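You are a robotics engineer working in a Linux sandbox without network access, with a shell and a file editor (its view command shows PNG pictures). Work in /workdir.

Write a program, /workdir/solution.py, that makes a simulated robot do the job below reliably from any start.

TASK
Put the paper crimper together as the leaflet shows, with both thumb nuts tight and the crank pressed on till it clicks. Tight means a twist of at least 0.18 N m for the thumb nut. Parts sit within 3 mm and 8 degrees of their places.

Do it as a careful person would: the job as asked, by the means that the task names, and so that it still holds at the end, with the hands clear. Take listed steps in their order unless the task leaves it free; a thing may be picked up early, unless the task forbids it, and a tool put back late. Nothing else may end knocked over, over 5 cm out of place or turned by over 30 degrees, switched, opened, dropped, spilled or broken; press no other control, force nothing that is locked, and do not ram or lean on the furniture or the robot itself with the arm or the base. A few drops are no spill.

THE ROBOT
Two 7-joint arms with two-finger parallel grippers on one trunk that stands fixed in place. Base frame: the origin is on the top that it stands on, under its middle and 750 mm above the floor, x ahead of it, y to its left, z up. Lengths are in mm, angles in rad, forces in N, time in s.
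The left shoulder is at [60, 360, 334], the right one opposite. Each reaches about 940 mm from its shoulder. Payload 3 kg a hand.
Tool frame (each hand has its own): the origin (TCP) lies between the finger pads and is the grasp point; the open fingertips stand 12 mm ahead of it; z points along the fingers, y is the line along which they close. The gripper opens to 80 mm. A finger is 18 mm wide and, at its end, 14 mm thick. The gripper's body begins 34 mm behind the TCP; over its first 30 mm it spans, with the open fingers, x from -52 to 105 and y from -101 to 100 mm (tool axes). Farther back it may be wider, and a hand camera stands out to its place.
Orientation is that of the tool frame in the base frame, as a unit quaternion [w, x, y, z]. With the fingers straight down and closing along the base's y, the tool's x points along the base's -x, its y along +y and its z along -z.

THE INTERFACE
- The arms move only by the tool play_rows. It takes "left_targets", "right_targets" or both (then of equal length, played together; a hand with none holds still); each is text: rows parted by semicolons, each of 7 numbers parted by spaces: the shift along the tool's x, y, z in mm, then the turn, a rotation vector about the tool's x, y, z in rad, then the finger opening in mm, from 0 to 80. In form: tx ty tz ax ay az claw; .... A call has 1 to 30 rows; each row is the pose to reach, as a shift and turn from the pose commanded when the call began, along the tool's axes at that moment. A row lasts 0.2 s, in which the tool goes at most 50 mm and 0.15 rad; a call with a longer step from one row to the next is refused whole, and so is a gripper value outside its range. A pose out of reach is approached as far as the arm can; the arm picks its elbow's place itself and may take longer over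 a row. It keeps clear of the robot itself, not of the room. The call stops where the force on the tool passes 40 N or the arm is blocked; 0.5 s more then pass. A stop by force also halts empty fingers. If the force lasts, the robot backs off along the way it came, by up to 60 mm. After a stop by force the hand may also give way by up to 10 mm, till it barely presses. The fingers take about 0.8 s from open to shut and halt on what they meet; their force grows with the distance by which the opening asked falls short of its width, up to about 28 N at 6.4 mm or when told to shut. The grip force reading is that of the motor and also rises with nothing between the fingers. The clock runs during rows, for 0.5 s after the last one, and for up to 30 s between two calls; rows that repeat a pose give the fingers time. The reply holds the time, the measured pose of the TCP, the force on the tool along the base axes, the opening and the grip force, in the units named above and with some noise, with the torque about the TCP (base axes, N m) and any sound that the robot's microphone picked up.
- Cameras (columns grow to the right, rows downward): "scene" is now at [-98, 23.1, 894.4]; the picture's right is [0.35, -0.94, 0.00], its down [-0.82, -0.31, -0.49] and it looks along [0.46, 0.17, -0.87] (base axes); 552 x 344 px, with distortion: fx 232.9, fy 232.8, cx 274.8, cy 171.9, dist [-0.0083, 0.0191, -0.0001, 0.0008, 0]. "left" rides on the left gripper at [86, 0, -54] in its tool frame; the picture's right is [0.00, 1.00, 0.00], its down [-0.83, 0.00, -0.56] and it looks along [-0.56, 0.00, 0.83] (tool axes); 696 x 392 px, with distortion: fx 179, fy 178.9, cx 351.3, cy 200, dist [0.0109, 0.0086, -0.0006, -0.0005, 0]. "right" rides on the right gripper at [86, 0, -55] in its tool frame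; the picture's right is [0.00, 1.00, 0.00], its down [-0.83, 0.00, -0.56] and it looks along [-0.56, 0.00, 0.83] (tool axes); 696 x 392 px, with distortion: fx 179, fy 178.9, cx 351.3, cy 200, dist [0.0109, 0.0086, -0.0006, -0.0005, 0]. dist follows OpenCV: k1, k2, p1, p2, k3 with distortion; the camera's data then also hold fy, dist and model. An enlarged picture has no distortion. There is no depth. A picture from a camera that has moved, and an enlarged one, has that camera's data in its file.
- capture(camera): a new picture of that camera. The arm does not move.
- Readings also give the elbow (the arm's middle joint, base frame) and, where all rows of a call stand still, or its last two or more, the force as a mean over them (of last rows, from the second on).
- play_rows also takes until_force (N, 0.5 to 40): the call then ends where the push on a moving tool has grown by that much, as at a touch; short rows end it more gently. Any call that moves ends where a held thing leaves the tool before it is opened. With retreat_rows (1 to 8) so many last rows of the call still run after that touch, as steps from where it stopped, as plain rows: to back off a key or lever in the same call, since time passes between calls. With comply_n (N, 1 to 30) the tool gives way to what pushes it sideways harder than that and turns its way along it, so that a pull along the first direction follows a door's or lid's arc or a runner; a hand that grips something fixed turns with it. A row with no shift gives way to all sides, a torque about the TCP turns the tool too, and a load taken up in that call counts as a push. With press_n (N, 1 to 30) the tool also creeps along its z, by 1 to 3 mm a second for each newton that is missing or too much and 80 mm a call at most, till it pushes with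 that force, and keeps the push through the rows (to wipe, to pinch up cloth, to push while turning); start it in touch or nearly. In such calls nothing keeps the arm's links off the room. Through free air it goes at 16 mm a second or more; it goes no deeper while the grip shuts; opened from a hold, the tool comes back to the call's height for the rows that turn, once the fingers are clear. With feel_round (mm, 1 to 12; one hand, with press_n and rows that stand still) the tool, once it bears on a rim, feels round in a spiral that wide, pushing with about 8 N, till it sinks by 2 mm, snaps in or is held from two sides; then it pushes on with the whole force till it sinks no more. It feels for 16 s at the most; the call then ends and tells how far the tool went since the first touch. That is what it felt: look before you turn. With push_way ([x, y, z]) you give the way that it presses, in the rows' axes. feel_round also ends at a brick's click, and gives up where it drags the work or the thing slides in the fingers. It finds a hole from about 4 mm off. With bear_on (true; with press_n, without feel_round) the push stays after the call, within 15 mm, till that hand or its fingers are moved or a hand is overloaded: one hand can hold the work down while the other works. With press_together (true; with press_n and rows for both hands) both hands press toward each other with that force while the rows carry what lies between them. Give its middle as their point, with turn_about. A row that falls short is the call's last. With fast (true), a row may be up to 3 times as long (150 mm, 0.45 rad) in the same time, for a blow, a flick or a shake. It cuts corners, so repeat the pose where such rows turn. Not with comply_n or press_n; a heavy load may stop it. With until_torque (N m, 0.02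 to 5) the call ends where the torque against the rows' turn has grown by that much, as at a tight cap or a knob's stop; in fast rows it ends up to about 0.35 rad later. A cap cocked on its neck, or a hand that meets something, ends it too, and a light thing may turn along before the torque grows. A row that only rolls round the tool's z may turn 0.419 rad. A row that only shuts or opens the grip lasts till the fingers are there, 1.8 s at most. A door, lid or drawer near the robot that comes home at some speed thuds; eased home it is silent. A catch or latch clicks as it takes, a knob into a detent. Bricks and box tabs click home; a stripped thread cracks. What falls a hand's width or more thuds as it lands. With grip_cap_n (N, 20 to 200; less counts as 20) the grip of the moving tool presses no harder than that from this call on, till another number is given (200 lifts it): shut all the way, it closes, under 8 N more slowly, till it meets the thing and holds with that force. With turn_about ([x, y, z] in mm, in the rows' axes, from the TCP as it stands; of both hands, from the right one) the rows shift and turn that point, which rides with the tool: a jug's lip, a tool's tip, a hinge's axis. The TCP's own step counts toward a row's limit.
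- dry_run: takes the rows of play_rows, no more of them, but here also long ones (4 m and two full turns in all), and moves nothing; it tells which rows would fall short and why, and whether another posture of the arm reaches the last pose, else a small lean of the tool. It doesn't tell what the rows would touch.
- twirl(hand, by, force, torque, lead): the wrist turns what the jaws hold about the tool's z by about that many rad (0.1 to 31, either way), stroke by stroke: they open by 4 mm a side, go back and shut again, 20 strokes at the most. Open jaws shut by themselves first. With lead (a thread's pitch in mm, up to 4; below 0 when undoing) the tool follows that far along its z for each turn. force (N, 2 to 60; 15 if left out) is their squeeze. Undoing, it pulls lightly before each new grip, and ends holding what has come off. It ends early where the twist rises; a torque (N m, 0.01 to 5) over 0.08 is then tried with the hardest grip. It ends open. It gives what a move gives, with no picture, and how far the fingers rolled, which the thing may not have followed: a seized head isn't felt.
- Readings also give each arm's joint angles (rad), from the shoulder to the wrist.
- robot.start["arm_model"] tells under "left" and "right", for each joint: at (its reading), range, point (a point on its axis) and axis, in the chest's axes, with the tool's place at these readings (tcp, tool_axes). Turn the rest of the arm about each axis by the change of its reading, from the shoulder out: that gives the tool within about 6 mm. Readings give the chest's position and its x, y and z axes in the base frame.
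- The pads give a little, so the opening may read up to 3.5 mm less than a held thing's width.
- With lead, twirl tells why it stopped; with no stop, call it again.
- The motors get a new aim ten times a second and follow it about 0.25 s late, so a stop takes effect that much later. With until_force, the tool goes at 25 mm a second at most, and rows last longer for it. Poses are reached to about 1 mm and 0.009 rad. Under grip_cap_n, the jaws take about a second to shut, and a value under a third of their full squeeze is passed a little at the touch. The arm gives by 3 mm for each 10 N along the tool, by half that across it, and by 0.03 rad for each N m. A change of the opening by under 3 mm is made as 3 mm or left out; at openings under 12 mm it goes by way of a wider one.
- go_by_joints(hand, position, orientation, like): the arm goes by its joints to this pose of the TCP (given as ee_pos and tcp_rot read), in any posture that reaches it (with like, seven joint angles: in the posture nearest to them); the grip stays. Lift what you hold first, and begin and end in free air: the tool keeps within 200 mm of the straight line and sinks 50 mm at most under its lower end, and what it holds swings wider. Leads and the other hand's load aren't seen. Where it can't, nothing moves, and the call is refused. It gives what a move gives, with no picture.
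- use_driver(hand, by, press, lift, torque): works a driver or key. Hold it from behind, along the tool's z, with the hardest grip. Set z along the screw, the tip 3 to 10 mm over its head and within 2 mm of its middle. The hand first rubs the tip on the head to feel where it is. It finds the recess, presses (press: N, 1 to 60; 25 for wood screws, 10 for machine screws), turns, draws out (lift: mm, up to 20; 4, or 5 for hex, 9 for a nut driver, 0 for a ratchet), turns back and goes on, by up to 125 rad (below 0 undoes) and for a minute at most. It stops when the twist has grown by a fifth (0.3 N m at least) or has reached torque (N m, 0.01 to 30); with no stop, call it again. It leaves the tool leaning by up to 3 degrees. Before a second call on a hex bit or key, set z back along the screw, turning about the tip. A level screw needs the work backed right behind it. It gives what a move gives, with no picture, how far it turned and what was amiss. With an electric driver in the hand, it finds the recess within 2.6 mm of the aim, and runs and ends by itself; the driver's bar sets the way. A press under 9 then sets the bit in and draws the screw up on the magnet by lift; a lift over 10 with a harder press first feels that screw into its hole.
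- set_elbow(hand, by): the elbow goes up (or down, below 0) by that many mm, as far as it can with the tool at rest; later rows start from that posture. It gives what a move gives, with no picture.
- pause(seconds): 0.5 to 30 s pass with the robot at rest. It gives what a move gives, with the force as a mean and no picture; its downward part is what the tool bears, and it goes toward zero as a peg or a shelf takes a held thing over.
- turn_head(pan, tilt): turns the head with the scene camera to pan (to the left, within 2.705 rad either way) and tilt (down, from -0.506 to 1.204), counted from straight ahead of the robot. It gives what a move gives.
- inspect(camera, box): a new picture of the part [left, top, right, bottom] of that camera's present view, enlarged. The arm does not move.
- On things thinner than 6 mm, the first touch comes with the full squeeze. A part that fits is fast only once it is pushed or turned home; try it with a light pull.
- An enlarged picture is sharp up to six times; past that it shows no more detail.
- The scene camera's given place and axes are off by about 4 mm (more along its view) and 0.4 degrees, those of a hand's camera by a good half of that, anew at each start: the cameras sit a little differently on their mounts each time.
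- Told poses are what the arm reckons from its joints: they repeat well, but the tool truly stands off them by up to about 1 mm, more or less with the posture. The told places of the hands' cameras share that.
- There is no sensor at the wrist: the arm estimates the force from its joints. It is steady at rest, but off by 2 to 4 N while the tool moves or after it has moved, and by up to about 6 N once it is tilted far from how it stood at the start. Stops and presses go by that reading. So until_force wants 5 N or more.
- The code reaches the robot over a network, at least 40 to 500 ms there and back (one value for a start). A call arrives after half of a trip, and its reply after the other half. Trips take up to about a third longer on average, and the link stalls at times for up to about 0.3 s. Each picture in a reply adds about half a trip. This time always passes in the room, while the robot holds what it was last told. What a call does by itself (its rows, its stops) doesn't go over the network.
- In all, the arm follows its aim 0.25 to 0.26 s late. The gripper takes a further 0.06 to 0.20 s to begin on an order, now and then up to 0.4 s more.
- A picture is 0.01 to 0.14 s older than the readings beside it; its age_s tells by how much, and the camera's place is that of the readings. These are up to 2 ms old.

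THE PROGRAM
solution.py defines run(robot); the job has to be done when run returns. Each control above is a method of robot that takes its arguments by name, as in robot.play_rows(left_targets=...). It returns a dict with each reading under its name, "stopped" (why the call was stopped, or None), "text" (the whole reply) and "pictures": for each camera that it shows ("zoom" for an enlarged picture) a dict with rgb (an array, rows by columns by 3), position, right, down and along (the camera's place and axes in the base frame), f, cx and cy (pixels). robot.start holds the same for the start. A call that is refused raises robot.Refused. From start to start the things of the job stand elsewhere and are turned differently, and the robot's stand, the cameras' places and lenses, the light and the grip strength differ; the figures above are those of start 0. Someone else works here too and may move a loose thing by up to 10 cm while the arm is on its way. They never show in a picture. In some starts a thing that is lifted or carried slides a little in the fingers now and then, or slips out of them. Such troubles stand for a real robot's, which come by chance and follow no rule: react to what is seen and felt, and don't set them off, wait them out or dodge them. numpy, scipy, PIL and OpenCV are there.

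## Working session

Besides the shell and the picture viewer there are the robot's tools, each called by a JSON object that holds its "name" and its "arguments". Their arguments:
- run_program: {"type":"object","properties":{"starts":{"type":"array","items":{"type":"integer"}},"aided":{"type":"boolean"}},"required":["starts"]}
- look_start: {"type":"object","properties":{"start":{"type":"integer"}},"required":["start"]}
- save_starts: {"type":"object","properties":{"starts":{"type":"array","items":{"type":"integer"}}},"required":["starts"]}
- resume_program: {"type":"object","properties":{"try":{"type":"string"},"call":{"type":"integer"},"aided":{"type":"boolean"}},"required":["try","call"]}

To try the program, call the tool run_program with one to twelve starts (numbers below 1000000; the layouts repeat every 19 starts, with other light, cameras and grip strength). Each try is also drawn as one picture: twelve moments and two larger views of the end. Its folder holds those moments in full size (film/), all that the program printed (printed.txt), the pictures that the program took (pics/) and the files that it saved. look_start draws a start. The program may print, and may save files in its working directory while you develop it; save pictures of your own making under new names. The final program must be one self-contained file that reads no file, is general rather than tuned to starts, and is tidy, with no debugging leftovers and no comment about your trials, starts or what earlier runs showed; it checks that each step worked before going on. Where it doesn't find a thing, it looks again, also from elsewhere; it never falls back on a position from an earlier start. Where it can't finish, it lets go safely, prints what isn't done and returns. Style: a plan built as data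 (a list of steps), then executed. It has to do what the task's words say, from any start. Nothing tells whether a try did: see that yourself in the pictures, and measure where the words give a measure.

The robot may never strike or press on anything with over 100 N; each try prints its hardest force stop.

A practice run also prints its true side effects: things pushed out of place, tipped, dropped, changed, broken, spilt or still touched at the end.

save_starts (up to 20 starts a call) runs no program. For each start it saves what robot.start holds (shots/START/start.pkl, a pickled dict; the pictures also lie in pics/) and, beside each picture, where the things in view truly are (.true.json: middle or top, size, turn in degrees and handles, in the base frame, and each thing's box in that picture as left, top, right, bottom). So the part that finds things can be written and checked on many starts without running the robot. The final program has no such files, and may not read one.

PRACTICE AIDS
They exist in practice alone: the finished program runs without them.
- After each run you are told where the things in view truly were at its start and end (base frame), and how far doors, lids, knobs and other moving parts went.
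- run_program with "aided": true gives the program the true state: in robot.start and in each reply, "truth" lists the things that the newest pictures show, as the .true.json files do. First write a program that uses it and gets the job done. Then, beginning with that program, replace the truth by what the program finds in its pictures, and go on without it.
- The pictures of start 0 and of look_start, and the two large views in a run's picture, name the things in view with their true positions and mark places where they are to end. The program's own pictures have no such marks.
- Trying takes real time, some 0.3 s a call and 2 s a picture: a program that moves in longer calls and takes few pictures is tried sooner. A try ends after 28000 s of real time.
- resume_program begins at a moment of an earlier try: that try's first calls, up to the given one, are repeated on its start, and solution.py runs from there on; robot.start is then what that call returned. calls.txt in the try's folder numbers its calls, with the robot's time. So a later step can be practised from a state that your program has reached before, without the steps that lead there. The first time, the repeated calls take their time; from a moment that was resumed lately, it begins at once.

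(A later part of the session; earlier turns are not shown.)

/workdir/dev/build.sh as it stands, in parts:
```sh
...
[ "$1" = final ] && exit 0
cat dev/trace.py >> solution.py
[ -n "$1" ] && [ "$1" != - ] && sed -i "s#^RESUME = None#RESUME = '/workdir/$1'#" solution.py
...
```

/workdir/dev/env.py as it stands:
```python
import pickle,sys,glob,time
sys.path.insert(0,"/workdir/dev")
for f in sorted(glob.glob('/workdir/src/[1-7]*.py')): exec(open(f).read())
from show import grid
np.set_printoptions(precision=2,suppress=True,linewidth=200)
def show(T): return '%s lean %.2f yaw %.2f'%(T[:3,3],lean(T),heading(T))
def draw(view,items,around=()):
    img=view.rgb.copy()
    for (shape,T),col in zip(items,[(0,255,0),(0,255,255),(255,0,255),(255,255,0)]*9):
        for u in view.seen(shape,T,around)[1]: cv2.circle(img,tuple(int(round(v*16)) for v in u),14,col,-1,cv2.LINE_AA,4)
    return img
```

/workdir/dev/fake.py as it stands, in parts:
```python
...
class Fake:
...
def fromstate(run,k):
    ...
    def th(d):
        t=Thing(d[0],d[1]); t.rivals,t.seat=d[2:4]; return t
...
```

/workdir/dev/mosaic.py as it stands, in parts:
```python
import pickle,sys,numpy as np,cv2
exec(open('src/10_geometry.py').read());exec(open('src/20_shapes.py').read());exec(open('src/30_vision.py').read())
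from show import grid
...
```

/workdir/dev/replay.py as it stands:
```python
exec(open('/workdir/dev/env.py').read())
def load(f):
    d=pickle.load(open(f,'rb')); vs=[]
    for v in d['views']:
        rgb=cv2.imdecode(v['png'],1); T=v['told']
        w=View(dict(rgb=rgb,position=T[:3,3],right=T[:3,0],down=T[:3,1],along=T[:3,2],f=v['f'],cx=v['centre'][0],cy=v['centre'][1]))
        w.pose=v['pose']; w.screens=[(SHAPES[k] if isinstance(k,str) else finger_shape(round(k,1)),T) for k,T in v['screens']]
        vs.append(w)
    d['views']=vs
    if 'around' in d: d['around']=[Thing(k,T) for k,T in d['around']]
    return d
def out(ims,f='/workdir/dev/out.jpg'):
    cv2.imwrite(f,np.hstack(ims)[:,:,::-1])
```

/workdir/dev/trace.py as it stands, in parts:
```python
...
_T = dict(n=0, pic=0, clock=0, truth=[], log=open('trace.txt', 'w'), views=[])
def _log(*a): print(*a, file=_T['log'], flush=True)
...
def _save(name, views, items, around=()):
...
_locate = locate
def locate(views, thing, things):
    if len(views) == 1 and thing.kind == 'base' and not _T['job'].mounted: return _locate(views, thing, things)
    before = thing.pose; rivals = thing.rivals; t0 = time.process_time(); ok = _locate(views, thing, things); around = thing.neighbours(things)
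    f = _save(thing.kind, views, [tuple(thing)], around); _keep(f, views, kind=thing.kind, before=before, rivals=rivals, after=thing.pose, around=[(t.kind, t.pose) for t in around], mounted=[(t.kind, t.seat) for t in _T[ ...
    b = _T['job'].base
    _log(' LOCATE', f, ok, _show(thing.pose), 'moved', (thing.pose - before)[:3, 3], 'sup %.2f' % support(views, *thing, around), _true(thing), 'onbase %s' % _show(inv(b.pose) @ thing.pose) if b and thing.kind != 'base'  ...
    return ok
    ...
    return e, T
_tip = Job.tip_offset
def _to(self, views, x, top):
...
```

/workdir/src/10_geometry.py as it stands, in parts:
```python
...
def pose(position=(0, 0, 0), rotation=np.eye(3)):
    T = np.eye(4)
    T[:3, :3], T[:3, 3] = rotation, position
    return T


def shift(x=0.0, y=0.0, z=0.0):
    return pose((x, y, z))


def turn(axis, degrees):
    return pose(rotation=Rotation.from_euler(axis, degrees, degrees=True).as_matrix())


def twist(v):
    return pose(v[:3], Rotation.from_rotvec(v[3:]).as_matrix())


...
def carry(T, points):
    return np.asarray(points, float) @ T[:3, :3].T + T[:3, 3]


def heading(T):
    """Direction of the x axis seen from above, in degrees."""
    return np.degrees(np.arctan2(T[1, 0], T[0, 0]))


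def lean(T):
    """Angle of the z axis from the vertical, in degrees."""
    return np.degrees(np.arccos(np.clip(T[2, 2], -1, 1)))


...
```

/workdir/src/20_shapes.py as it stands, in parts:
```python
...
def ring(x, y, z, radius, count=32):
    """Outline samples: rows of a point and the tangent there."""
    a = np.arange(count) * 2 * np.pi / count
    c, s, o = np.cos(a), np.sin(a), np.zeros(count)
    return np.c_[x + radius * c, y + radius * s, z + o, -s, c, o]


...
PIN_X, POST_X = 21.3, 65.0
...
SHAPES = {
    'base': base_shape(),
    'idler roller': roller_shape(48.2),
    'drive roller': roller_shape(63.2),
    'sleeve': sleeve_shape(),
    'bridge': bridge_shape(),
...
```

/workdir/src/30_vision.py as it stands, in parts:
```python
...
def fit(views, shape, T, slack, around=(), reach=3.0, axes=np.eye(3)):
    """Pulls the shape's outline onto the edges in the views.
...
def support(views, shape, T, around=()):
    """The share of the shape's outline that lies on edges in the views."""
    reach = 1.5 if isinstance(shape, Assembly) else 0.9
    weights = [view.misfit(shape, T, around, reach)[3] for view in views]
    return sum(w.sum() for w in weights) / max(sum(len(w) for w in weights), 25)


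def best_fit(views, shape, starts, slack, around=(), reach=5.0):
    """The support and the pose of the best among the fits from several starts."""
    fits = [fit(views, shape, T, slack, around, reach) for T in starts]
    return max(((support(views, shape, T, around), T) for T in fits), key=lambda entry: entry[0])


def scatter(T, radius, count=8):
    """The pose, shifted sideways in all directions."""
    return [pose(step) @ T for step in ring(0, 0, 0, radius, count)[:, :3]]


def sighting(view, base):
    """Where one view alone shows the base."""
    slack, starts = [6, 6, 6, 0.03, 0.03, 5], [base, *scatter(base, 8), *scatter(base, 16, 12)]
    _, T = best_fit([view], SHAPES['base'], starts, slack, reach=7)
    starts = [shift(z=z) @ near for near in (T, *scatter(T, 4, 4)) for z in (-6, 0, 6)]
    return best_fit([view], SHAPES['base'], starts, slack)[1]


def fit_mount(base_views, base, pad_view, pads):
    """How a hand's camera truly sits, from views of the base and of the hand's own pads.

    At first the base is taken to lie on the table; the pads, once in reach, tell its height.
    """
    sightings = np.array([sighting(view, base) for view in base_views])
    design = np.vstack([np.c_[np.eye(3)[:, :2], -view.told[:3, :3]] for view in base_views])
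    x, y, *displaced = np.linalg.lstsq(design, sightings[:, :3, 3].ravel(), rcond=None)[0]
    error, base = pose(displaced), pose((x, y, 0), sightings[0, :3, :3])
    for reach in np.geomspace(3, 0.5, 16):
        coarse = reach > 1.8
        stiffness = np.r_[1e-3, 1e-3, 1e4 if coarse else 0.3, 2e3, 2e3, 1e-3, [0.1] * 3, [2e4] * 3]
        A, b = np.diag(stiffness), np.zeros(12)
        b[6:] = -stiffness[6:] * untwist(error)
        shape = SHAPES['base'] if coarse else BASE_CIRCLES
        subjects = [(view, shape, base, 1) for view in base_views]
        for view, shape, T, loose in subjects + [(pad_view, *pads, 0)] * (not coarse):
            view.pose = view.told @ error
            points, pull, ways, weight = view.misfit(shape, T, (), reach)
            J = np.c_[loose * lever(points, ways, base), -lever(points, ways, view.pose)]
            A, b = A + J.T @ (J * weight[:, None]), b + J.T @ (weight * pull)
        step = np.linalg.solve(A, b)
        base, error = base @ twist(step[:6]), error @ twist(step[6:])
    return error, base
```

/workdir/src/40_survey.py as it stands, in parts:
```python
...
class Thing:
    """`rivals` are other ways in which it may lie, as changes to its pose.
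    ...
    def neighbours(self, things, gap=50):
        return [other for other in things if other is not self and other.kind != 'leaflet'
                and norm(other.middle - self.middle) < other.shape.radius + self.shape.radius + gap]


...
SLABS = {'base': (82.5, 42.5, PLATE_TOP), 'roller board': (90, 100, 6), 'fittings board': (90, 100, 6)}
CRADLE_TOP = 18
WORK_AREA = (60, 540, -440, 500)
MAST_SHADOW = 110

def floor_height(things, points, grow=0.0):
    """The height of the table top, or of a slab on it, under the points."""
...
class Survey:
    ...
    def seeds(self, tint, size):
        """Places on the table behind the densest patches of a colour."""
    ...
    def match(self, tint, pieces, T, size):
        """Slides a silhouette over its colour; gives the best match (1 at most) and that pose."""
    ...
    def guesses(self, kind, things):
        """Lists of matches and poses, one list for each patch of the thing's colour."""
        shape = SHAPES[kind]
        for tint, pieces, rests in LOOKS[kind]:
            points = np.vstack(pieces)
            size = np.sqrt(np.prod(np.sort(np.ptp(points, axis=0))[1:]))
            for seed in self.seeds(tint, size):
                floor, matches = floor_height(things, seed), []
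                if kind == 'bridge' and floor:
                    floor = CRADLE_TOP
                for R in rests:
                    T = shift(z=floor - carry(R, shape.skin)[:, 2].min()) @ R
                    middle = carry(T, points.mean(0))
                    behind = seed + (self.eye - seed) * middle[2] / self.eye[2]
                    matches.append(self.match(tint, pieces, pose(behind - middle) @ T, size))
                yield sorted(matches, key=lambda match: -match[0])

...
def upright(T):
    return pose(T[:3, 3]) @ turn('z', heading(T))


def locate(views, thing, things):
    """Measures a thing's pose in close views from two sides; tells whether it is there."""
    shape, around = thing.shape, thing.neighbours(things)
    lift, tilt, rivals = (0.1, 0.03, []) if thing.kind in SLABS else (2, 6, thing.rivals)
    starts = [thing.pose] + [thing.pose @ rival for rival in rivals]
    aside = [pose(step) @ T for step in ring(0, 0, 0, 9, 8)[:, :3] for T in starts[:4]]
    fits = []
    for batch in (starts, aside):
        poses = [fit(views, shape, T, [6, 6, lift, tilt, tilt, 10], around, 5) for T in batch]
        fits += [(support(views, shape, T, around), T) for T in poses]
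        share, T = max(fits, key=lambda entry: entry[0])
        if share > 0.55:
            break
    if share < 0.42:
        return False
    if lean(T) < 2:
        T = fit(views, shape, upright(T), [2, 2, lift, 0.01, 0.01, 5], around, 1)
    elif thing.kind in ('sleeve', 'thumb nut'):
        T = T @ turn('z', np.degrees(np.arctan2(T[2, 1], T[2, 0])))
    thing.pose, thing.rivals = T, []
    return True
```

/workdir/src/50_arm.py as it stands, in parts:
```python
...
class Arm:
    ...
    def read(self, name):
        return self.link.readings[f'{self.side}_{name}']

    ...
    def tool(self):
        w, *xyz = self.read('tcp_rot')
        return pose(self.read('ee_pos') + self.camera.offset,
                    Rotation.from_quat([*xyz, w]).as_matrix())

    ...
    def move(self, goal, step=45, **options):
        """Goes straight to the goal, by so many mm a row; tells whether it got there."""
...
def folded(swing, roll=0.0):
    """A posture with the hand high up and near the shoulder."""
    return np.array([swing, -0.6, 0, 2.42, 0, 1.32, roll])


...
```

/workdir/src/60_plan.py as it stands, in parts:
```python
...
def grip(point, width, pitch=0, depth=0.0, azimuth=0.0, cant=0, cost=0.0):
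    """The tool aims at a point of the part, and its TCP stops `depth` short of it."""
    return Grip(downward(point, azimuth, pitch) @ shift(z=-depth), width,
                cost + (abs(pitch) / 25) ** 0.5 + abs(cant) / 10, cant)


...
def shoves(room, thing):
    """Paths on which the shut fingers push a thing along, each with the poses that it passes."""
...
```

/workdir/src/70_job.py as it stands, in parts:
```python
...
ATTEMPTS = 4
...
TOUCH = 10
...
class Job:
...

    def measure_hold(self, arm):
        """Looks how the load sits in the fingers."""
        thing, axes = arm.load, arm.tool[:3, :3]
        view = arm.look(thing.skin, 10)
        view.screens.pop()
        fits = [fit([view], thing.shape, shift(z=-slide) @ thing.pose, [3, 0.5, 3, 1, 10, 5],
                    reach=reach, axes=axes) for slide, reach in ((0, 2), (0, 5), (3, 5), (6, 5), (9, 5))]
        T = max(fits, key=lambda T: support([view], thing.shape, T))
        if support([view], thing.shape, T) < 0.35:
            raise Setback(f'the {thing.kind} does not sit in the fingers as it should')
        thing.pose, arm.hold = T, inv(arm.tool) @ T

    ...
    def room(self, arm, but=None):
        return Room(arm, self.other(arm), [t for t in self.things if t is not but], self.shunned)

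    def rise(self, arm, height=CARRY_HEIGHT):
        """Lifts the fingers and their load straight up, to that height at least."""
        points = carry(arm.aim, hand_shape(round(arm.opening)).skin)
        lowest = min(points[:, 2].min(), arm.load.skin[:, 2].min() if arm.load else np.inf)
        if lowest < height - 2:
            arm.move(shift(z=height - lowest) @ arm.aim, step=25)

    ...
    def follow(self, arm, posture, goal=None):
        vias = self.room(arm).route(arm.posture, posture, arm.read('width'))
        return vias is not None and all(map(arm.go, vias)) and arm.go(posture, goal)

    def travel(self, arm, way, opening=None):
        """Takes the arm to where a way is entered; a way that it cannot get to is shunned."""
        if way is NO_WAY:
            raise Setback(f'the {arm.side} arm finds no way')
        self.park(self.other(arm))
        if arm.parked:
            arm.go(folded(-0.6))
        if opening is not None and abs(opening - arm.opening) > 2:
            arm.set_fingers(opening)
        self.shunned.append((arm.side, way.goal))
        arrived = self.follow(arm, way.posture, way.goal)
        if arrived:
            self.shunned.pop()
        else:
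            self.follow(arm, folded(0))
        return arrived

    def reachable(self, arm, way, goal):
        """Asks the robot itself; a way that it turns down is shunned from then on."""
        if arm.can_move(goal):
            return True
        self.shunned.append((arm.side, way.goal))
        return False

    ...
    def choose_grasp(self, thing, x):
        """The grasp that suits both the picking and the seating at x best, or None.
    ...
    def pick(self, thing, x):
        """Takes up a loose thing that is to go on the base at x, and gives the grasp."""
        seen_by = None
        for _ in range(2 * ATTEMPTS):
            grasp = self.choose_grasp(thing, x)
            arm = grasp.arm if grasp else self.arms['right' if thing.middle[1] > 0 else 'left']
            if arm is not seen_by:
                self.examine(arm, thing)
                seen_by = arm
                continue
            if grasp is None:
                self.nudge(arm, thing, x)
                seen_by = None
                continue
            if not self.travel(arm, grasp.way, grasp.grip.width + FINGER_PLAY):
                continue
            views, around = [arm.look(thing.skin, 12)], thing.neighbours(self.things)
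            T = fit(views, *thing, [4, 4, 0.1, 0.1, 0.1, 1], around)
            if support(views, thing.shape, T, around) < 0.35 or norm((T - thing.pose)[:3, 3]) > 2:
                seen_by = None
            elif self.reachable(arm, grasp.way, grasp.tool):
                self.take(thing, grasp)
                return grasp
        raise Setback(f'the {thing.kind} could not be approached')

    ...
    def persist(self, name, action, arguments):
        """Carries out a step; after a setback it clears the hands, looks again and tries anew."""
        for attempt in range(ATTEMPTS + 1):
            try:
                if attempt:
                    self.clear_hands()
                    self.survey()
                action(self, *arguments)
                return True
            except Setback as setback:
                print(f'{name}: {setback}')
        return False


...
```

View /workdir/dev/out.jpg

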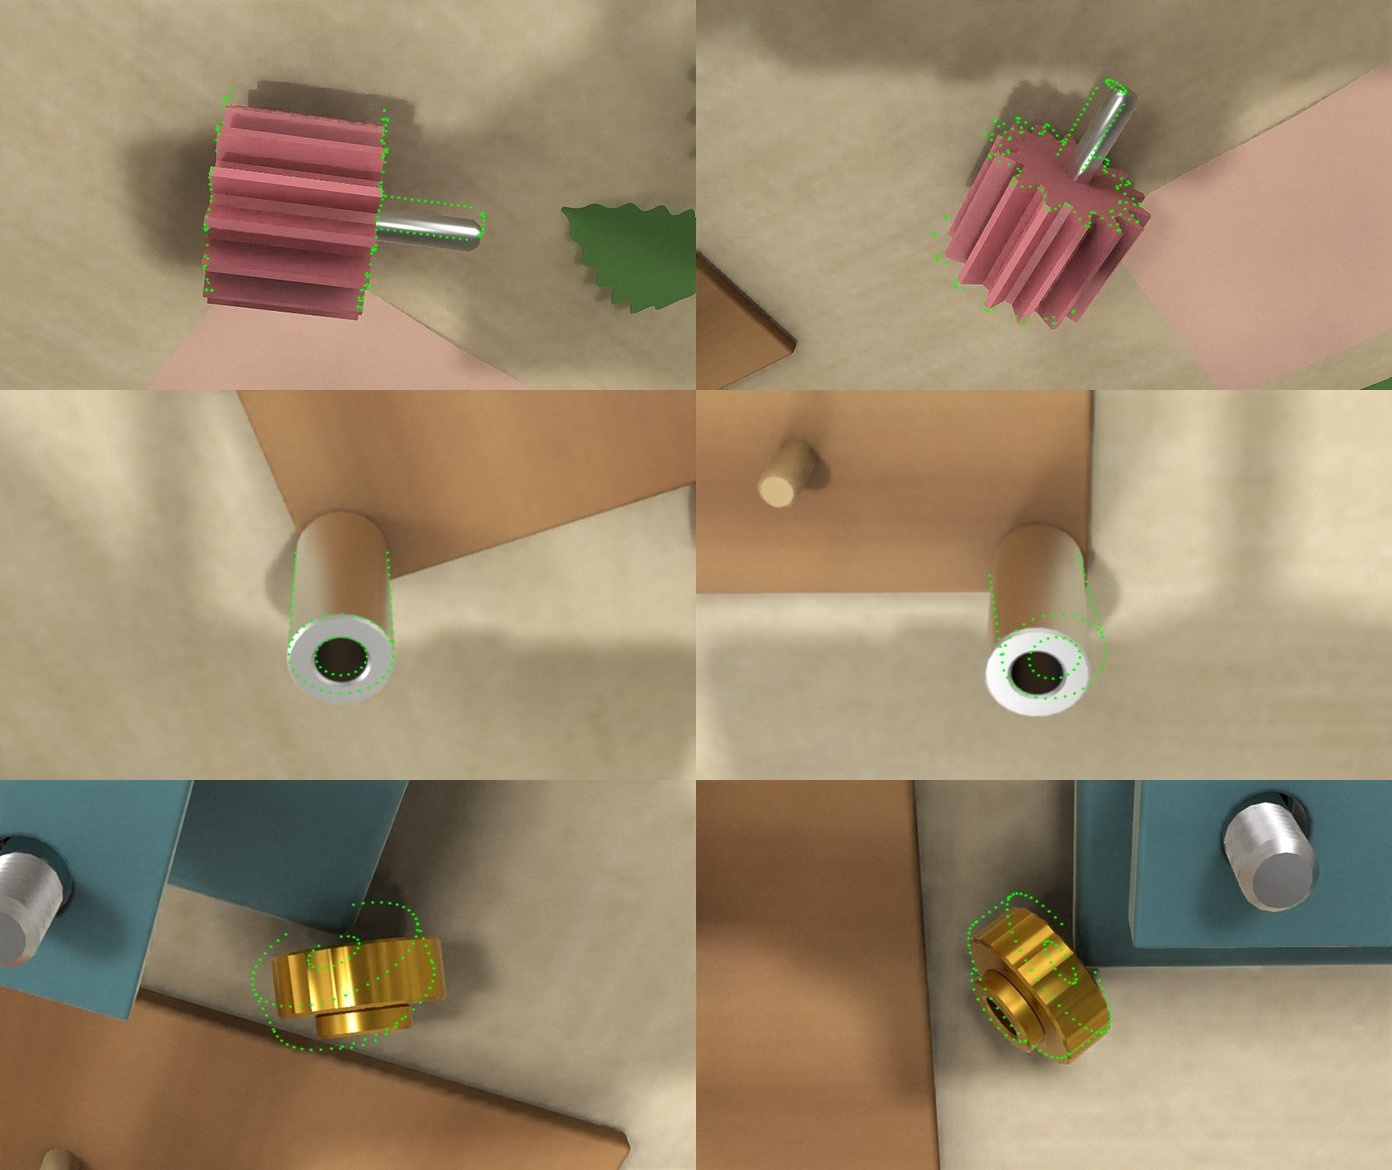

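```bash
cd /workdir && python3 - <<'EOF'
s=open('src/40_survey.py').read()
old=s[s.index('def locate('):]
new='''def jolts(shape, T, degrees, dice, count=30):
    """The pose, shifted by some mm and turned about the thing's middle at random."""
    spread = np.repeat([3.5, np.radians(degrees)], 3)
    about = pose(shape.middle)
    return [T @ about @ twist(dice.normal(0, spread)) @ inv(about) for _ in range(count)]


def locate(views, thing, things):
    """Measures a thing's pose in close views from two sides; tells whether it is there.

    Where the expected poses match poorly, the search goes on round about them.
    """
    shape, around, flat = thing.shape, thing.neighbours(things), thing.kind in SLABS
    slack = [6, 6, 0.1, 0.03, 0.03, 10] if flat else [6, 6, 2, 6, 6, 10]
    starts = [thing.pose] + [thing.pose @ rival for rival in thing.rivals if not flat]
    share, T = best_fit(views, shape, starts, slack, around)
    if share < SURE:
        starts = [T] + [near for start in starts[:4] for near in scatter(start, 9)]
        share, T = best_fit(views, shape, starts, slack, around)
    dice = np.random.default_rng(0)
    for degrees in () if flat else (8, 30, 60, 8, 90, 30, 8):
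        if share < SURE:
            starts = [T] + jolts(shape, T, degrees, dice) + jolts(shape, thing.pose, degrees, dice)
            share, T = best_fit(views, shape, starts, [6, 6, 6, 20, 20, 20], around)
    if share < 0.45:
        return False
    if lean(T) < 2:
        T = fit(views, shape, upright(T), [2, 2, slack[2], 0.01, 0.01, 5], around, 1)
    elif thing.kind in ('sleeve', 'thumb nut'):
        T = T @ turn('z', np.degrees(np.arctan2(T[2, 1], T[2, 0])))
    thing.pose, thing.rivals = T, []
    return True
'''
s=s.replace(old,new).replace("CRADLE_TOP = 18\n","CRADLE_TOP = 18\nSURE = 0.56\n")
open('src/40_survey.py','w').write(s)
EOF
cat > dev/t28.py <<'EOF'
# replay recorded close looks: t28.py pattern [perturb-degrees] [part k n]
exec(open('dev/replay.py').read())
import re,collections,os
pat=sys.argv[1]; deg=float(sys.argv[2]); k,n=map(int,sys.argv[3:5]) if len(sys.argv)>3 else (0,1)
rng=np.random.default_rng(5); R=collections.defaultdict(list); i=0
for f in sorted(glob.glob('runs/0[3-9][0-9]_*/trace.txt')):
    for l in open(f):
        m=re.match(r' LOCATE (o\d+_(\w+)) (True|False) .* sup ([\d.]+) mid \[(.*?)\] TRUE \[(.*?)\] yaw (\S+) tilt (\S+)\s+(onbase)?',l)
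        if not m or m.group(2)=='base' or not re.search(pat,f+m.group(1)+('*' if m.group(9) else '')): continue
        i+=1
        if i%n!=k: continue
        d=load(os.path.dirname(f)+'/'+m.group(1)+'.pkl'); th=Thing(d['kind'],d['before']); th.rivals=d['rivals']
        tr=np.array(m.group(6).split(','),float); tilt=float(m.group(8))
        if deg: th.pose=jolts(th.shape,th.pose,deg,rng,1)[0]; th.rivals=[]
        there=norm(Thing(d['kind'],d['before']).middle-tr)<25
        t0=time.time(); ok=locate(d['views'],th,d['around']); dt=time.time()-t0; s=support(d['views'],*th,d['around'])
        err=th.middle-tr; dl=abs(lean(th.pose)-tilt)
        if d['kind'] in('sleeve','bridge'): dl=min(dl,abs(180-lean(th.pose)-tilt))
        good=norm(err)<(3.2 if d['kind']!='crank' else 4.5) and dl<7
        R[d['kind']+('*' if m.group(9) else '')].append((ok,s,dt,good,there))
        if (ok and not good) or (there and not ok) or dt>3: print(f.split('/')[1],m.group(1),'was',m.group(3),m.group(4),'now',ok,'%.2f'%s,'err',err.round(1),'lean %.0f/%.0f'%(lean(th.pose),tilt),'there' if there else 'gone','%.1fs'%dt,flush=True)
for kk,v in sorted(R.items()):
    v=np.array(v,float); g=v[(v[:,0]>0)&(v[:,3]>0)]
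    print('%-14s n %d good %d wrong %d missed %d sup'%(kk,len(v),len(g),((v[:,0]>0)&(v[:,3]==0)).sum(),((v[:,0]==0)&(v[:,4]>0)).sum()),np.percentile(g[:,1],[0,5,50]).round(2) if len(g) else '','t %.1f'%v[:,2].mean())
EOF
export OMP_NUM_THREADS=1 OPENBLAS_NUM_THREADS=1; time (timeout 560 python3 dev/t28.py . 0 0 2 > /tmp/a.txt 2>&1 & timeout 560 python3 dev/t28.py . 0 1 2 > /tmp/b.txt 2>&1; wait); cat /tmp/a.txt /tmp/b.txt
```

```text
031_start12 o063_crank was True 0.47 now True 0.48 err [ 0.  -0.4 -0.9] lean 2/0 there 12.4s
031_start13 o010_bridge was True 0.50 now True 0.51 err [ 1.8 -0.7  0.2] lean 0/0 there 9.7s
031_start13 o041_thumb_nut was False 0.02 now True 0.50 err [ -3.7   4.1 -16.2] lean 127/0 there 9.3s
031_start13 o060_crank was True 0.50 now True 0.51 err [-0.  -0.6 -1.4] lean 0/0 there 13.6s
031_start13 o064_crank was True 0.50 now True 0.47 err [-0.2  0.1 -0.7] lean 0/0 there 12.9s
031_start16 o064_crank was True 0.53 now True 0.52 err [-1.4  0.4 -1.7] lean 3/0 there 13.5s
031_start17 o009_drive_roller was False 0.05 now False 0.05 err [-20.6 -24.5  -0.5] lean 0/0 gone 9.6s
031_start8 o005_idler_roller was True 0.64 now True 0.61 err [-3.2 -0.5 -1.4] lean 10/11 there 0.0s
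031_start8 o056_crank was True 0.50 now True 0.48 err [-0.6 -0.5 -1.4] lean 0/0 there 13.2s
031_start8 o060_crank was True 0.54 now True 0.54 err [-1.  -0.4 -1.2] lean 0/0 there 13.6s
031_start9 o024_sleeve was True 0.71 now True 0.69 err [ 0.   2.2 -2.7] lean 0/180 there 0.1s
031_start9 o059_crank was True 0.54 now True 0.54 err [ 0.4 -0.1 -0.6] lean 0/0 there 13.2s
032_start19 o009_drive_roller was False 0.06 now False 0.06 err [-25.5 -47.7  -0.5] lean 1/0 gone 8.8s
032_start19 o049_thumb_nut was False 0.29 now True 0.64 err [ 0.2 -0.1 -1.2] lean 121/121 there 4.2s
032_start19 o055_thumb_nut was False 0.16 now True 0.62 err [ 0.3 -0.  -5.7] lean 0/180 there 4.7s
032_start21 o060_crank was True 0.54 now True 0.50 err [-0.  -0.2 -0.7] lean 0/0 there 12.9s
032_start22 o004_idler_roller was True 0.71 now True 0.70 err [ 0.6  1.5 -2.9] lean 0/0 there 0.4s
032_start26 o009_drive_roller was False 0.01 now False 0.01 err [ -3.2 -74.1  -0.4] lean 0/0 gone 11.2s
032_start29 o074_thumb_nut was True 0.61 now True 0.55 err [-0.1  0.6 -1.4] lean 0/0 there 10.2s
032_start34 o026_sleeve was True 0.43 now True 0.73 err [-0.6 -0.3 -1.5] lean 0/0 there 5.0s
032_start34 o034_sleeve was True 0.43 now True 0.71 err [-0.5 -0.3 -1.3] lean 0/0 there 5.2s
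032_start37 o016_sleeve was True 0.56 now True 0.57 err [-1.2  1.7  2.4] lean 102/90 there 0.3s
bridge         n 23 good 23 wrong 0 missed 0 sup [0.51 0.53 0.64] t 0.7
bridge*        n 9 good 9 wrong 0 missed 0 sup [0.55 0.58 0.66] t 0.3
crank          n 26 good 26 wrong 0 missed 0 sup [0.56 0.6  0.66] t 0.3
crank*         n 35 good 35 wrong 0 missed 0 sup [0.47 0.48 0.59] t 3.1
drive roller   n 12 good 9 wrong 0 missed 0 sup [0.63 0.64 0.71] t 2.9
drive roller*  n 7 good 7 wrong 0 missed 0 sup [0.77 0.78 0.81] t 0.1
idler roller   n 12 good 10 wrong 2 missed 0 sup [0.7  0.71 0.83] t 0.3
idler roller*  n 9 good 9 wrong 0 missed 0 sup [0.64 0.67 0.79] t 0.1
sleeve         n 28 good 27 wrong 1 missed 0 sup [0.61 0.63 0.77] t 0.9
sleeve*        n 20 good 19 wrong 1 missed 0 sup [0.62 0.62 0.73] t 0.1
thumb nut      n 26 good 24 wrong 2 missed 0 sup [0.58 0.6  0.7 ] t 1.0
thumb nut*     n 48 good 48 wrong 0 missed 0 sup [0.55 0.58 0.66] t 0.3
031_start12 o061_crank was True 0.50 now True 0.50 err [ 0.8 -0.1 -0.7] lean 0/0 there 13.7s
031_start13 o058_crank was True 0.52 now True 0.51 err [ 0.4 -0.2 -1.1] lean 0/0 there 12.9s
031_start13 o062_crank was True 0.55 now True 0.54 err [-0.4 -0.2 -0.9] lean 0/0 there 13.3s
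031_start16 o066_crank was True 0.55 now True 0.56 err [-1.2  0.3 -1.6] lean 2/0 there 14.2s
031_start16 o070_crank was True 0.52 now True 0.50 err [-1.1 -0.9 -0.5] lean 0/0 there 13.1s
031_start4 o061_crank was True 0.53 now True 0.53 err [ 0.1  0.  -1. ] lean 0/0 there 13.6s
031_start8 o004_idler_roller was True 0.62 now True 0.61 err [-2.8 -2.   1.3] lean 10/11 there 0.3s
031_start8 o058_crank was True 0.51 now True 0.52 err [-0.7 -0.5 -1.3] lean 0/0 there 13.5s
031_start9 o025_bridge was True 0.51 now True 0.50 err [-0.4  1.  -1.7] lean 0/0 there 8.9s
031_start9 o061_crank was True 0.55 now True 0.53 err [ 0.5  0.4 -0.8] lean 0/0 there 13.2s
032_start19 o047_thumb_nut was False 0.29 now True 0.65 err [ 0.1 -0.  -0.7] lean 122/121 there 4.4s
032_start19 o054_thumb_nut was True 0.42 now True 0.64 err [-0.1 -0.1 -0.6] lean 122/121 there 4.3s
032_start20 o068_crank was True 0.54 now True 0.54 err [-0.  -1.6 -0.6] lean 0/0 there 12.8s
032_start21 o058_crank was True 0.53 now True 0.49 err [ 0.1 -0.4 -1.1] lean 0/0 there 12.9s
032_start22 o027_bridge was True 0.48 now True 0.51 err [ 0.   0.9 -1.8] lean 3/0 there 8.5s
032_start29 o027_bridge was True 0.55 now True 0.56 err [-1.3  0.5 -0.2] lean 0/0 there 5.1s
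032_start34 o020_sleeve was True 0.42 now True 0.67 err [-0.5 -0.3 -1.5] lean 0/0 there 5.0s
032_start34 o025_sleeve was True 0.44 now True 0.72 err [-0.8 -0.3 -1.4] lean 0/0 there 5.0s
032_start37 o057_crank was True 0.53 now True 0.55 err [-0.3  0.6 -0.8] lean 0/0 there 13.9s
bridge         n 19 good 19 wrong 0 missed 0 sup [0.5  0.51 0.61] t 1.5
bridge*        n 8 good 8 wrong 0 missed 0 sup [0.61 0.61 0.66] t 0.1
crank          n 20 good 20 wrong 0 missed 0 sup [0.57 0.58 0.67] t 0.3
crank*         n 35 good 35 wrong 0 missed 0 sup [0.49 0.5  0.58] t 4.3
drive roller   n 16 good 16 wrong 0 missed 0 sup [0.66 0.67 0.81] t 0.5
drive roller*  n 11 good 11 wrong 0 missed 0 sup [0.69 0.7  0.81] t 0.1
idler roller   n 10 good 9 wrong 1 missed 0 sup [0.73 0.74 0.82] t 0.4
idler roller*  n 10 good 10 wrong 0 missed 0 sup [0.73 0.73 0.78] t 0.1
sleeve         n 30 good 30 wrong 0 missed 0 sup [0.62 0.63 0.73] t 0.7
sleeve*        n 14 good 14 wrong 0 missed 0 sup [0.64 0.64 0.75] t 0.1
thumb nut      n 31 good 31 wrong 0 missed 0 sup [0.57 0.61 0.7 ] t 0.7
thumb nut*     n 51 good 51 wrong 0 missed 0 sup [0.56 0.57 0.66] t 0.1
real	4m9.481s
user	8m10.326s
sys	0m0.703s
```

```bash
cd /workdir && python3 - <<'EOF'
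s=open('src/30_vision.py').read()
old=s[s.index('def best_fit('):s.index('def fit_mount(')]
new='''def scatter(T, radius, count=8):
    """The pose, shifted sideways in all directions."""
    return [pose(step) @ T for step in ring(0, 0, 0, radius, count)[:, :3]]


def sighting(view, base):
    """Where one view alone shows the base."""
    def best(starts, reach):
        fits = [fit([view], SHAPES['base'], T, [6, 6, 6, 0.03, 0.03, 5], (), reach) for T in starts]
        return max(fits, key=lambda T: support([view], SHAPES['base'], T))

    rough = best([base, *scatter(base, 8), *scatter(base, 16, 12)], 7)
    return best([shift(z=z) @ T for T in (rough, *scatter(rough, 4, 4)) for z in (-6, 0, 6)], 5)


'''
s=s.replace(old,new)
open('src/30_vision.py','w').write(s)
s=open('src/40_survey.py').read()
old=s[s.index('def locate('):s.index("    if lean(T) < 2:\n        T = fit(views, shape, upright")]
new='''def locate(views, thing, things):
    """Measures a thing's pose in close views from two sides; tells whether it is there.

    A loose part that fits none of the expected poses well is sought in any attitude.
    """
    shape, around, flat = thing.shape, thing.neighbours(things), thing.kind in SLABS
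    slack = [6, 6, 0.1, 0.03, 0.03, 10] if flat else [6, 6, 2, 6, 6, 10]

    def merit(T):
        points = carry(T, shape.skin)
        sunk = (floor_height(around, points, grow=-2) - points[:, 2]).max()
        return support(views, shape, T, around) - 0.1 * max(sunk - 3.5, 0)

    def best(starts, slack):
        return max((fit(views, shape, T, slack, around, 5) for T in starts), key=merit)

    starts = [thing.pose] + [thing.pose @ rival for rival in thing.rivals if not flat]
    T = best(starts, slack)
    if merit(T) < SURE:
        T = best([T] + [near for start in starts[:4] for near in scatter(start, 9)], slack)
    dice, lead = np.random.default_rng(0), T
    for degrees in (8, 30, 60, 8, 90, 30, 8) if thing.seat is None and not flat else ():
        if merit(T) < SURE:
            starts = jolts(shape, lead, degrees, dice) + jolts(shape, thing.pose, degrees, dice)
            lead = best([lead] + starts, [6, 6, 6, 20, 20, 20])
            T = lead if merit(lead) >= SURE else T
    if merit(T) < 0.45:
        return False
'''
s=s.replace(old,new)
open('src/40_survey.py','w').write(s)
s=open('dev/t28.py').read()
s=s.replace("th.rivals=d['rivals']","th.rivals=d['rivals']; th.seat=np.eye(4) if m.group(9) or any(k==d['kind'] and norm(d['before'][:2,3]-(d['around'][0].pose@S)[:2,3])<3 for k,S in d['mounted']) else None")
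s=s.replace("or dt>3:","or (dt>3 and not deg):")
open('dev/t28.py','w').write(s)
EOF
export OMP_NUM_THREADS=1 OPENBLAS_NUM_THREADS=1; time (timeout 560 python3 dev/t28.py . 0 0 2 > /tmp/a.txt 2>&1 & timeout 560 python3 dev/t28.py . 0 1 2 > /tmp/b.txt 2>&1; wait); cat /tmp/a.txt /tmp/b.txt
```

```text
031_start13 o010_bridge was True 0.50 now True 0.50 err [ 1.8 -0.7  0.2] lean 0/0 there 10.2s
031_start13 o041_thumb_nut was False 0.02 now True 0.57 err [ 0.7 -0.8 -1.5] lean 6/0 there 7.8s
031_start17 o009_drive_roller was False 0.05 now False 0.05 err [-20.6 -24.5  -0.5] lean 0/0 gone 9.2s
031_start8 o005_idler_roller was True 0.64 now True 0.61 err [-3.2 -0.5 -1.4] lean 10/11 there 0.0s
031_start9 o024_sleeve was True 0.71 now True 0.69 err [ 0.   2.2 -2.7] lean 0/180 there 0.1s
032_start19 o009_drive_roller was False 0.06 now False 0.06 err [-25.5 -47.7  -0.5] lean 1/0 gone 9.8s
032_start19 o049_thumb_nut was False 0.29 now True 0.64 err [ 0.2 -0.1 -1.2] lean 121/121 there 5.4s
032_start19 o055_thumb_nut was False 0.16 now False 0.16 err [ 9.2 -4.5  5.7] lean 91/180 there 13.0s
032_start20 o036_crank was True 0.58 now True 0.56 err [-0.  -2.3  0.4] lean 83/82 there 3.2s
032_start22 o004_idler_roller was True 0.71 now True 0.70 err [ 0.6  1.5 -2.9] lean 0/0 there 0.4s
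032_start26 o009_drive_roller was False 0.01 now False 0.01 err [ -3.2 -74.1  -0.4] lean 0/0 gone 12.7s
032_start34 o026_sleeve was True 0.43 now True 0.73 err [-0.6 -0.3 -1.5] lean 0/0 there 5.0s
032_start37 o016_sleeve was True 0.56 now True 0.57 err [-1.2  1.7  2.4] lean 102/90 there 0.3s
bridge         n 23 good 23 wrong 0 missed 0 sup [0.5  0.53 0.64] t 0.7
bridge*        n 9 good 9 wrong 0 missed 0 sup [0.54 0.58 0.66] t 0.1
crank          n 26 good 26 wrong 0 missed 0 sup [0.56 0.6  0.66] t 0.4
crank*         n 35 good 35 wrong 0 missed 0 sup [0.47 0.48 0.59] t 0.1
drive roller   n 12 good 9 wrong 0 missed 0 sup [0.63 0.64 0.71] t 3.1
drive roller*  n 7 good 7 wrong 0 missed 0 sup [0.77 0.78 0.81] t 0.1
idler roller   n 12 good 10 wrong 2 missed 0 sup [0.7  0.71 0.83] t 0.4
idler roller*  n 9 good 9 wrong 0 missed 0 sup [0.64 0.67 0.79] t 0.1
sleeve         n 28 good 27 wrong 1 missed 0 sup [0.62 0.65 0.75] t 0.8
sleeve*        n 20 good 19 wrong 1 missed 0 sup [0.62 0.62 0.73] t 0.1
thumb nut      n 26 good 25 wrong 0 missed 1 sup [0.57 0.58 0.7 ] t 1.4
thumb nut*     n 48 good 48 wrong 0 missed 0 sup [0.54 0.58 0.66] t 0.1
031_start8 o004_idler_roller was True 0.62 now True 0.61 err [-2.8 -2.   1.3] lean 10/11 there 0.3s
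031_start9 o025_bridge was True 0.51 now True 0.50 err [-0.4  1.  -1.7] lean 0/0 there 8.0s
032_start19 o047_thumb_nut was False 0.29 now True 0.65 err [ 0.1 -0.  -0.7] lean 122/121 there 4.3s
032_start19 o054_thumb_nut was True 0.42 now True 0.64 err [-0.1 -0.1 -0.6] lean 122/121 there 4.4s
032_start22 o027_bridge was True 0.48 now True 0.49 err [ 0.2  1.  -1.9] lean 3/0 there 8.2s
032_start29 o027_bridge was True 0.55 now True 0.56 err [-1.3  0.5 -0.2] lean 0/0 there 5.0s
032_start34 o020_sleeve was True 0.42 now True 0.67 err [-0.5 -0.3 -1.5] lean 0/0 there 5.2s
032_start34 o025_sleeve was True 0.44 now True 0.72 err [-0.8 -0.3 -1.4] lean 0/0 there 5.5s
032_start34 o035_sleeve was True 0.44 now True 0.74 err [-1.1 -0.3 -2.1] lean 0/0 there 5.7s
bridge         n 19 good 19 wrong 0 missed 0 sup [0.49 0.5  0.61] t 1.4
bridge*        n 8 good 8 wrong 0 missed 0 sup [0.61 0.61 0.66] t 0.1
crank          n 20 good 20 wrong 0 missed 0 sup [0.57 0.58 0.67] t 0.3
crank*         n 35 good 35 wrong 0 missed 0 sup [0.5  0.5  0.58] t 0.2
drive roller   n 16 good 16 wrong 0 missed 0 sup [0.66 0.67 0.81] t 0.6
drive roller*  n 11 good 11 wrong 0 missed 0 sup [0.69 0.7  0.81] t 0.1
idler roller   n 10 good 9 wrong 1 missed 0 sup [0.73 0.74 0.82] t 0.4
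idler roller*  n 10 good 10 wrong 0 missed 0 sup [0.73 0.73 0.78] t 0.1
sleeve         n 30 good 30 wrong 0 missed 0 sup [0.62 0.63 0.73] t 0.9
sleeve*        n 14 good 14 wrong 0 missed 0 sup [0.64 0.64 0.75] t 0.1
thumb nut      n 31 good 31 wrong 0 missed 0 sup [0.57 0.61 0.7 ] t 0.7
thumb nut*     n 51 good 51 wrong 0 missed 0 sup [0.56 0.57 0.66] t 0.1
real	2m22.177s
user	4m10.832s
sys	0m0.568s
```

```bash
cd /workdir && python3 - <<'EOF'
s=open('src/40_survey.py').read()
old=s[s.index("            for seed in self.seeds(tint, size):"):s.index("                yield sorted(matches")]
new='''            for seed in self.seeds(tint, size):
                ray, matches = (self.eye - seed) / self.eye[2], []
                for R in rests:
                    middle = carry(R, points.mean(0))
                    height = middle[2] - carry(R, shape.skin)[:, 2].min()
                    floor = floor_height(things, seed + (height + 6) * ray, grow=2)
                    height += CRADLE_TOP if kind == 'bridge' and floor else floor
                    T = pose(seed + height * ray - middle) @ R
                    matches.append(self.match(tint, pieces, T, size))
'''
s=s.replace(old,new)
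open('src/40_survey.py','w').write(s)

s=open('src/70_job.py').read()
old=s[s.index("            views, around = [arm.look(thing.skin, 12)], thing.neighbours(self.things)"):s.index("            elif self.reachable(arm, grasp.way, grasp.tool):")]
new='''            if not self.still_there(arm, thing):
                seen_by = None
'''
s=s.replace(old,new)
s=s.replace('''    def measure_hold(self, arm):''','''    def still_there(self, arm, thing):
        """Whether one more look shows a thing where it was measured."""
        view, around = arm.look(thing.skin, 12), thing.neighbours(self.things)
        T = fit([view], *thing, [4, 4, 0.1, 0.1, 0.1, 1], around)
        ray = thing.middle - view.pose[:3, 3]
        across = norm(np.cross((T - thing.pose)[:3, 3], ray)) / norm(ray)
        return across < 2.2 and support([view], thing.shape, T, around) > 0.35

    def measure_hold(self, arm):''')
old=s[s.index("        else:\n            self.follow(arm, folded(0))"):s.index("    def reachable(")]
new='''        else:
            self.withdraw(arm)
        return arrived

    def withdraw(self, arm):
        """Draws an arm that is stuck beside the other one back over the middle of the table."""
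        self.rise(arm)
        inward = (320 - arm.aim[0, 3], -arm.aim[1, 3], 0)
        arm.move(pose(np.clip(inward, -80, 80)) @ arm.aim, step=5, until_force=TOUCH)
        self.follow(arm, folded(0))

'''
s=s.replace(old,new)
s=s.replace("for attempt in range(ATTEMPTS + 1):","for attempt in range(2 * ATTEMPTS):")
open('src/70_job.py','w').write(s)

s=open('dev/trace.py').read()
s=s.replace("_tip = Job.tip_offset","""_still = Job.still_there
def _st(self, arm, thing):
    look = arm.look; got = []
    arm.look = lambda *a: got.append(look(*a)) or got[-1]
    try: ok = _still(self, arm, thing)
    finally: del arm.look
    around = thing.neighbours(self.things); T = fit(got, *thing, [4, 4, 0.1, 0.1, 0.1, 1], around); ray = thing.middle - got[0].pose[:3, 3]
    _log(' STILL', bool(ok), '' if ok else _save('still', got, [tuple(thing)], around), thing.kind, (T - thing.pose)[:3, 3], 'across %.1f sup %.2f' % (norm(np.cross((T - thing.pose)[:3, 3], ray)) / norm(ray), support(got, thing.shape, T, around)))
    return ok
Job.still_there = _st
_tip = Job.tip_offset""")
s=s.replace("    if len(views) == 1 and thing.kind == 'base' and not _T['job'].mounted: return _locate(views, thing, things)\n","")
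open('dev/trace.py','w').write(s)
EOF
cat dev/t6.py | head -40; export OMP_NUM_THREADS=1 OPENBLAS_NUM_THREADS=1; time python3 dev/t6.py 2>&1 | tail -30
```

```text
exec(open('dev/env.py').read())
D=pickle.load(open('dev/survey.pkl','rb'))
TN={'base':'crimper base','leaflet':'crimper leaflet','bridge':'bridge plate','sleeve':'spacer sleeve'}
OUT={}
for s in map(int,sys.argv[1:]):
    t1=t0=time.time(); vs=[View(z) for z in D[s]['tiles']]; S=Survey(vs); things=[]; ln='%d'%s
    for kind in INVENTORY:
            th=S.find(kind,things)
            if th is None: ln+='|%s MISSING'%kind; continue
            tr=[t for t in D[s]['truth'] if t['name']==TN.get(kind,kind)]
            t=min(tr,key=lambda t:norm(th.middle[:2]-t['centre'][:2])) if tr else None
            p=th.skin; mid=(p.min(0)+p.max(0))/2
            if kind=='base':
                off=(mid[:2]-t['centre'][:2])
                if S.pinker_end(th.pose)<0: th.pose=th.pose@turn('z',180)
                ln+=' yaw %.0f'%heading(th.pose)
            e=norm(mid[:2]-t['centre'][:2]-off) if t else 0
            if e>4: ln+='|%s e%.0f'%(kind,e)
            if t and abs(wrap(lean(th.pose)-t.get('tilt',0),180))>8 and kind!='leaflet': ln+='|%s t%.0f/%.0f'%(kind,lean(th.pose),t.get('tilt',0))
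            things.append(th); S.cover(th)
    t2=time.time()-t1
    for kind in list(LOOKS)[4:]:
        th=S.find(kind,things)
        if th: ln+='|FALSE %s %s'%(kind,th.middle.round())
    print(ln,'%.1fs'%t2); OUT[s]=[(t.kind,pose([*-off,0])@t.pose,t.rivals) for t in things]
pickle.dump(OUT,open('dev/found.pkl','wb'))
real	0m0.408s
user	0m0.339s
sys	0m0.063s
```

```bash
cd /workdir && cp dev/found.pkl /tmp/found_old.pkl; export OMP_NUM_THREADS=1 OPENBLAS_NUM_THREADS=1; time python3 dev/t6.py 0 1 2 3 4 5 6 7 8 9 10 11 12 13 14 15 16 17 18 2>&1 | tail -30; ls -la dev/found.pkl /tmp/found_old.pkl
```

```text
0 yaw -90|thumb nut e4|thumb nut t26/0 4.2s
1 yaw -84|leaflet e27|thumb nut t25/0 3.9s
2 yaw -90|leaflet e26|thumb nut t25/0|thumb nut t20/7 3.4s
3 yaw -78|leaflet e28|thumb nut e4|thumb nut t31/0|thumb nut t8/0 4.2s
4 yaw -92|leaflet e25|thumb nut t28/0|thumb nut t23/0 3.9s
5 yaw -90|leaflet e25|thumb nut t25/0|thumb nut t27/0 3.4s
6 yaw -84|leaflet e28|crank e5|thumb nut e4|thumb nut t28/0|thumb nut t24/0 4.2s
7 yaw -91|leaflet e27|thumb nut t29/0|thumb nut t25/0 3.7s
8 yaw -85|leaflet e26|thumb nut t28/0 3.9s
9 yaw -91|leaflet e28|thumb nut t28/0 3.6s
10 yaw -88|leaflet e26|thumb nut t26/0|thumb nut t22/0 3.7s
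11 yaw -94|leaflet e28|thumb nut e5|thumb nut t28/0|thumb nut t48/0|sleeve t102/90 3.7s
12 yaw -90|leaflet e27|thumb nut t24/37 3.8s
13 yaw -90|leaflet e27|thumb nut t28/0|thumb nut t26/0 3.7s
14 yaw -90|leaflet e26|thumb nut t31/0|thumb nut t22/0 3.9s
15 yaw -88|leaflet e28|thumb nut t28/0 3.7s
16 yaw 84|leaflet e25 4.1s
17 yaw -87|leaflet e27 3.7s
18 yaw -87|leaflet e25|thumb nut t30/0|thumb nut t25/0 3.5s
-rw-r--r-- 1 agent agent      5 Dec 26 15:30 /tmp/found_old.pkl
-rw-r--r-- 1 agent agent 589890 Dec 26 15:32 dev/found.pkl
real	1m28.595s
user	1m28.585s
sys	0m0.462s
```

```bash
cd /workdir && cat > dev/t29.py <<'EOF'
exec(open('dev/replay.py').read()); exec(open('dev/fake.py').read().split('\n',1)[1])
job=fromstate('032_start19',10)
d=load('runs/032_start19/o047_thumb_nut.pkl'); th=next(t for t in job.loose if t.kind=='thumb nut'); th.pose=d['before']; th.rivals=d['rivals']
print(locate(d['views'],th,d['around']),show(th.pose),th.middle)
for t in job.things: print(t.kind,t.middle.round(),round(heading(t.pose)))
t0=time.time(); g=job.choose_grasp(th,POST_X); print(g and (g.cost,g.arm.side,g.grip.width,g.direct,g.tool[:3,2],g.tool[:3,3]),time.time()-t0)
arm=job.arms['left']; room=job.room(arm,but=th)
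t0=time.time()
free=[(p,pl[-1]) for p,pl in shoves(job.room(arm),th) if all(room.fits(th.shape,T) for T in pl)]
print(len(free),time.time()-t0)
import collections
print(collections.Counter(tuple(((pl-th.pose)[:2,3]).round()) for p,pl in free))
EOF
python3 dev/t29.py; grep -n -A22 "o054_thumb" runs/032_start19/trace.txt | cut -c1-260
```

```text
True [304.9  -10.31  17.99] lean 121.53 yaw 118.03 [302.07  -5.    14.3 ]
base [253.  84.  38.] -90
leaflet [466. 102. 133.] -91
fittings board [ 262. -112.   12.] -90
roller board [264. 293.  11.] -90
crank [276. -92.  14.] -111
thumb nut [302.  -5.  14.] 118
idler roller [252. 105.  41.] 39
drive roller [253.  63.  49.] 1
sleeve [252. 149.  35.] 105
sleeve [253.  19.  35.] -105
bridge [253.  84.  60.] 90
thumb nut [252. 148.  70.] -23
(np.float64(9.103826192662417), 'right', 27, False, array([-0.05,  0.1 , -0.99]), array([304.61,  -9.76,  23.59])) 0.14450287818908691
26 4.18159556388855
Counter({(np.float64(17.0), np.float64(10.0)): 10, (np.float64(43.0), np.float64(25.0)): 10, (np.float64(20.0), np.float64(0.0)): 3, (np.float64(50.0), np.float64(0.0)): 3})
520: LOCATE o054_thumb_nut True [306.94  -9.72  12.8 ] lean 91.2 yaw 131.9 moved [ 2.87  0.15 -1.11] sup 0.42 mid [302.2  -4.5  12.7] TRUE [302.0, -5.0, 15.0] yaw 16.0 tilt 121  1.4s
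521- GRASP thumb nut None 0.0s
522- GRASP thumb nut None 0.0s
523- GRASP thumb nut None 0.0s
524- GRASP thumb nut None 0.0s
525- GRASP thumb nut None 0.0s
526-   462 t750 play left_ta=2 rows ..0 0 0 0 0 0 0 -> l [299.7, -4.5, 113.5] F [-0.7, -1.4, 0.5] Tz 0.37 w 0.0 
527-   463 t752 go_b like=[1.1, 0.21, 0.02, 2.36, -0.23, 0.98, -0.29] positio=[270.23, -10.18, 124.8] -> l [270.4, -10.2, 124.7] F [0.9, -2.2, 0.2] Tz 0.24 w 0.0 
528-   464 t758 play left_ta=23 rows ..-42.26 0 90.63 0 -0 -0 0 until_f=10 -> l [270.2, -10.3, 24.9] F [0.2, -2.7, 3.2] Tz 0.63 w 0.0 
529-   465 t760 play left_ta=6 rows ..-0 24 0 0 0 0 0 until_f=10 -> l [294.3, -9.9, 25.0] F [-1.9, -3.5, 1.7] Tz 0.39 w 0.0 
530-   466 t760 play left_ta=1 rows ..-0 -2.4 0 -0 0 0 0 -> l [292.1, -10.1, 24.8] F [-0.2, -3.4, 1.1] Tz 0.47 w 0.0 
531-   467 t762 play left_ta=4 rows ..38.15 0 -81.81 0 0 0 0 -> l [291.8, -10.3, 115.7] F [0.3, -2.6, 0.3] Tz 0.24 w 0.0 
532- GRASP thumb nut None 0.0s
533-   468 t764 play left_ta=2 rows ..0 0 0 0 0 0 70 -> l [291.7, -10.4, 115.3] F [0.3, -2.5, 0.1] Tz 0.25 w 70.2 
534-   469 t765 go_b like=[0.94, 0.14, 0.0, 2.57, -0.0, 0.43, -0.1] positio=[322.23, -4.47, 111.81] -> l [322.1, -4.0, 111.9] F [-1.2, -0.9, 0.3] Tz 0.34 w 70.2 
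535-   470 t766 play left_ta=3 rows ..0 0 0 0 0 1.22 70 -> l [321.6, -4.4, 111.7] F [-0.1, -1.6, 0.7] Tz 0.14 w 70.2 
536-   472 t768 play left_ta=3 rows ..0 0 0 0 0 -1.23 70 -> l [321.8, -4.2, 111.7] F [0.2, -0.7, 2.1] Tz 0.12 w 70.2 
537- LOCATE o055_thumb_nut False [326.94  -9.72  12.8 ] lean 91.2 yaw 131.9 moved [0. 0. 0.] sup 0.16 mid [322.2  -4.5  12.7] TRUE [313.0, 0.0, 7.0] yaw 7.0 tilt 180  0.2s
538- SETBACK the thumb nut is not where it was seen
539-   474 t770 play left_ta=3 rows ..0 -0 -25 -0 -0 -0 70 -> l [322.1, -4.3, 136.5] F [0.2, -0.9, -0.8] Tz 0.33 w 70.2 
540-   475 t772 go_b like=[-0.23, -1.04, -0.04, 2.79, -0.04, 1.39, -0.12] positio=[300.0, 429.9, 370.15] -> l [300.0, 430.1, 369.9] F [0.7, -0.5, 0.9] Tz 0.33 w 70.2 
541-   476 t774 go_b like=[-0.9, -0.6, 0.0, 2.42, 0.0, 1.32, 0.0] positio=[290.33, 650.16, 419.03] -> l [290.3, 650.8, 418.8] F [0.1, -1.7, 1.3] Tz 0.32 w 70.2 
542-   477 t778 go_b like=[-2.55, -0.2, 0.0, 2.15, 0.0, 1.6, 0.0] positio=[-275.21, 585.29, 368.91] -> l [-275.5, 584.8, 369.2] F [0.7, 2.0, -0.2] Tz 0.14 w 70.2 
```

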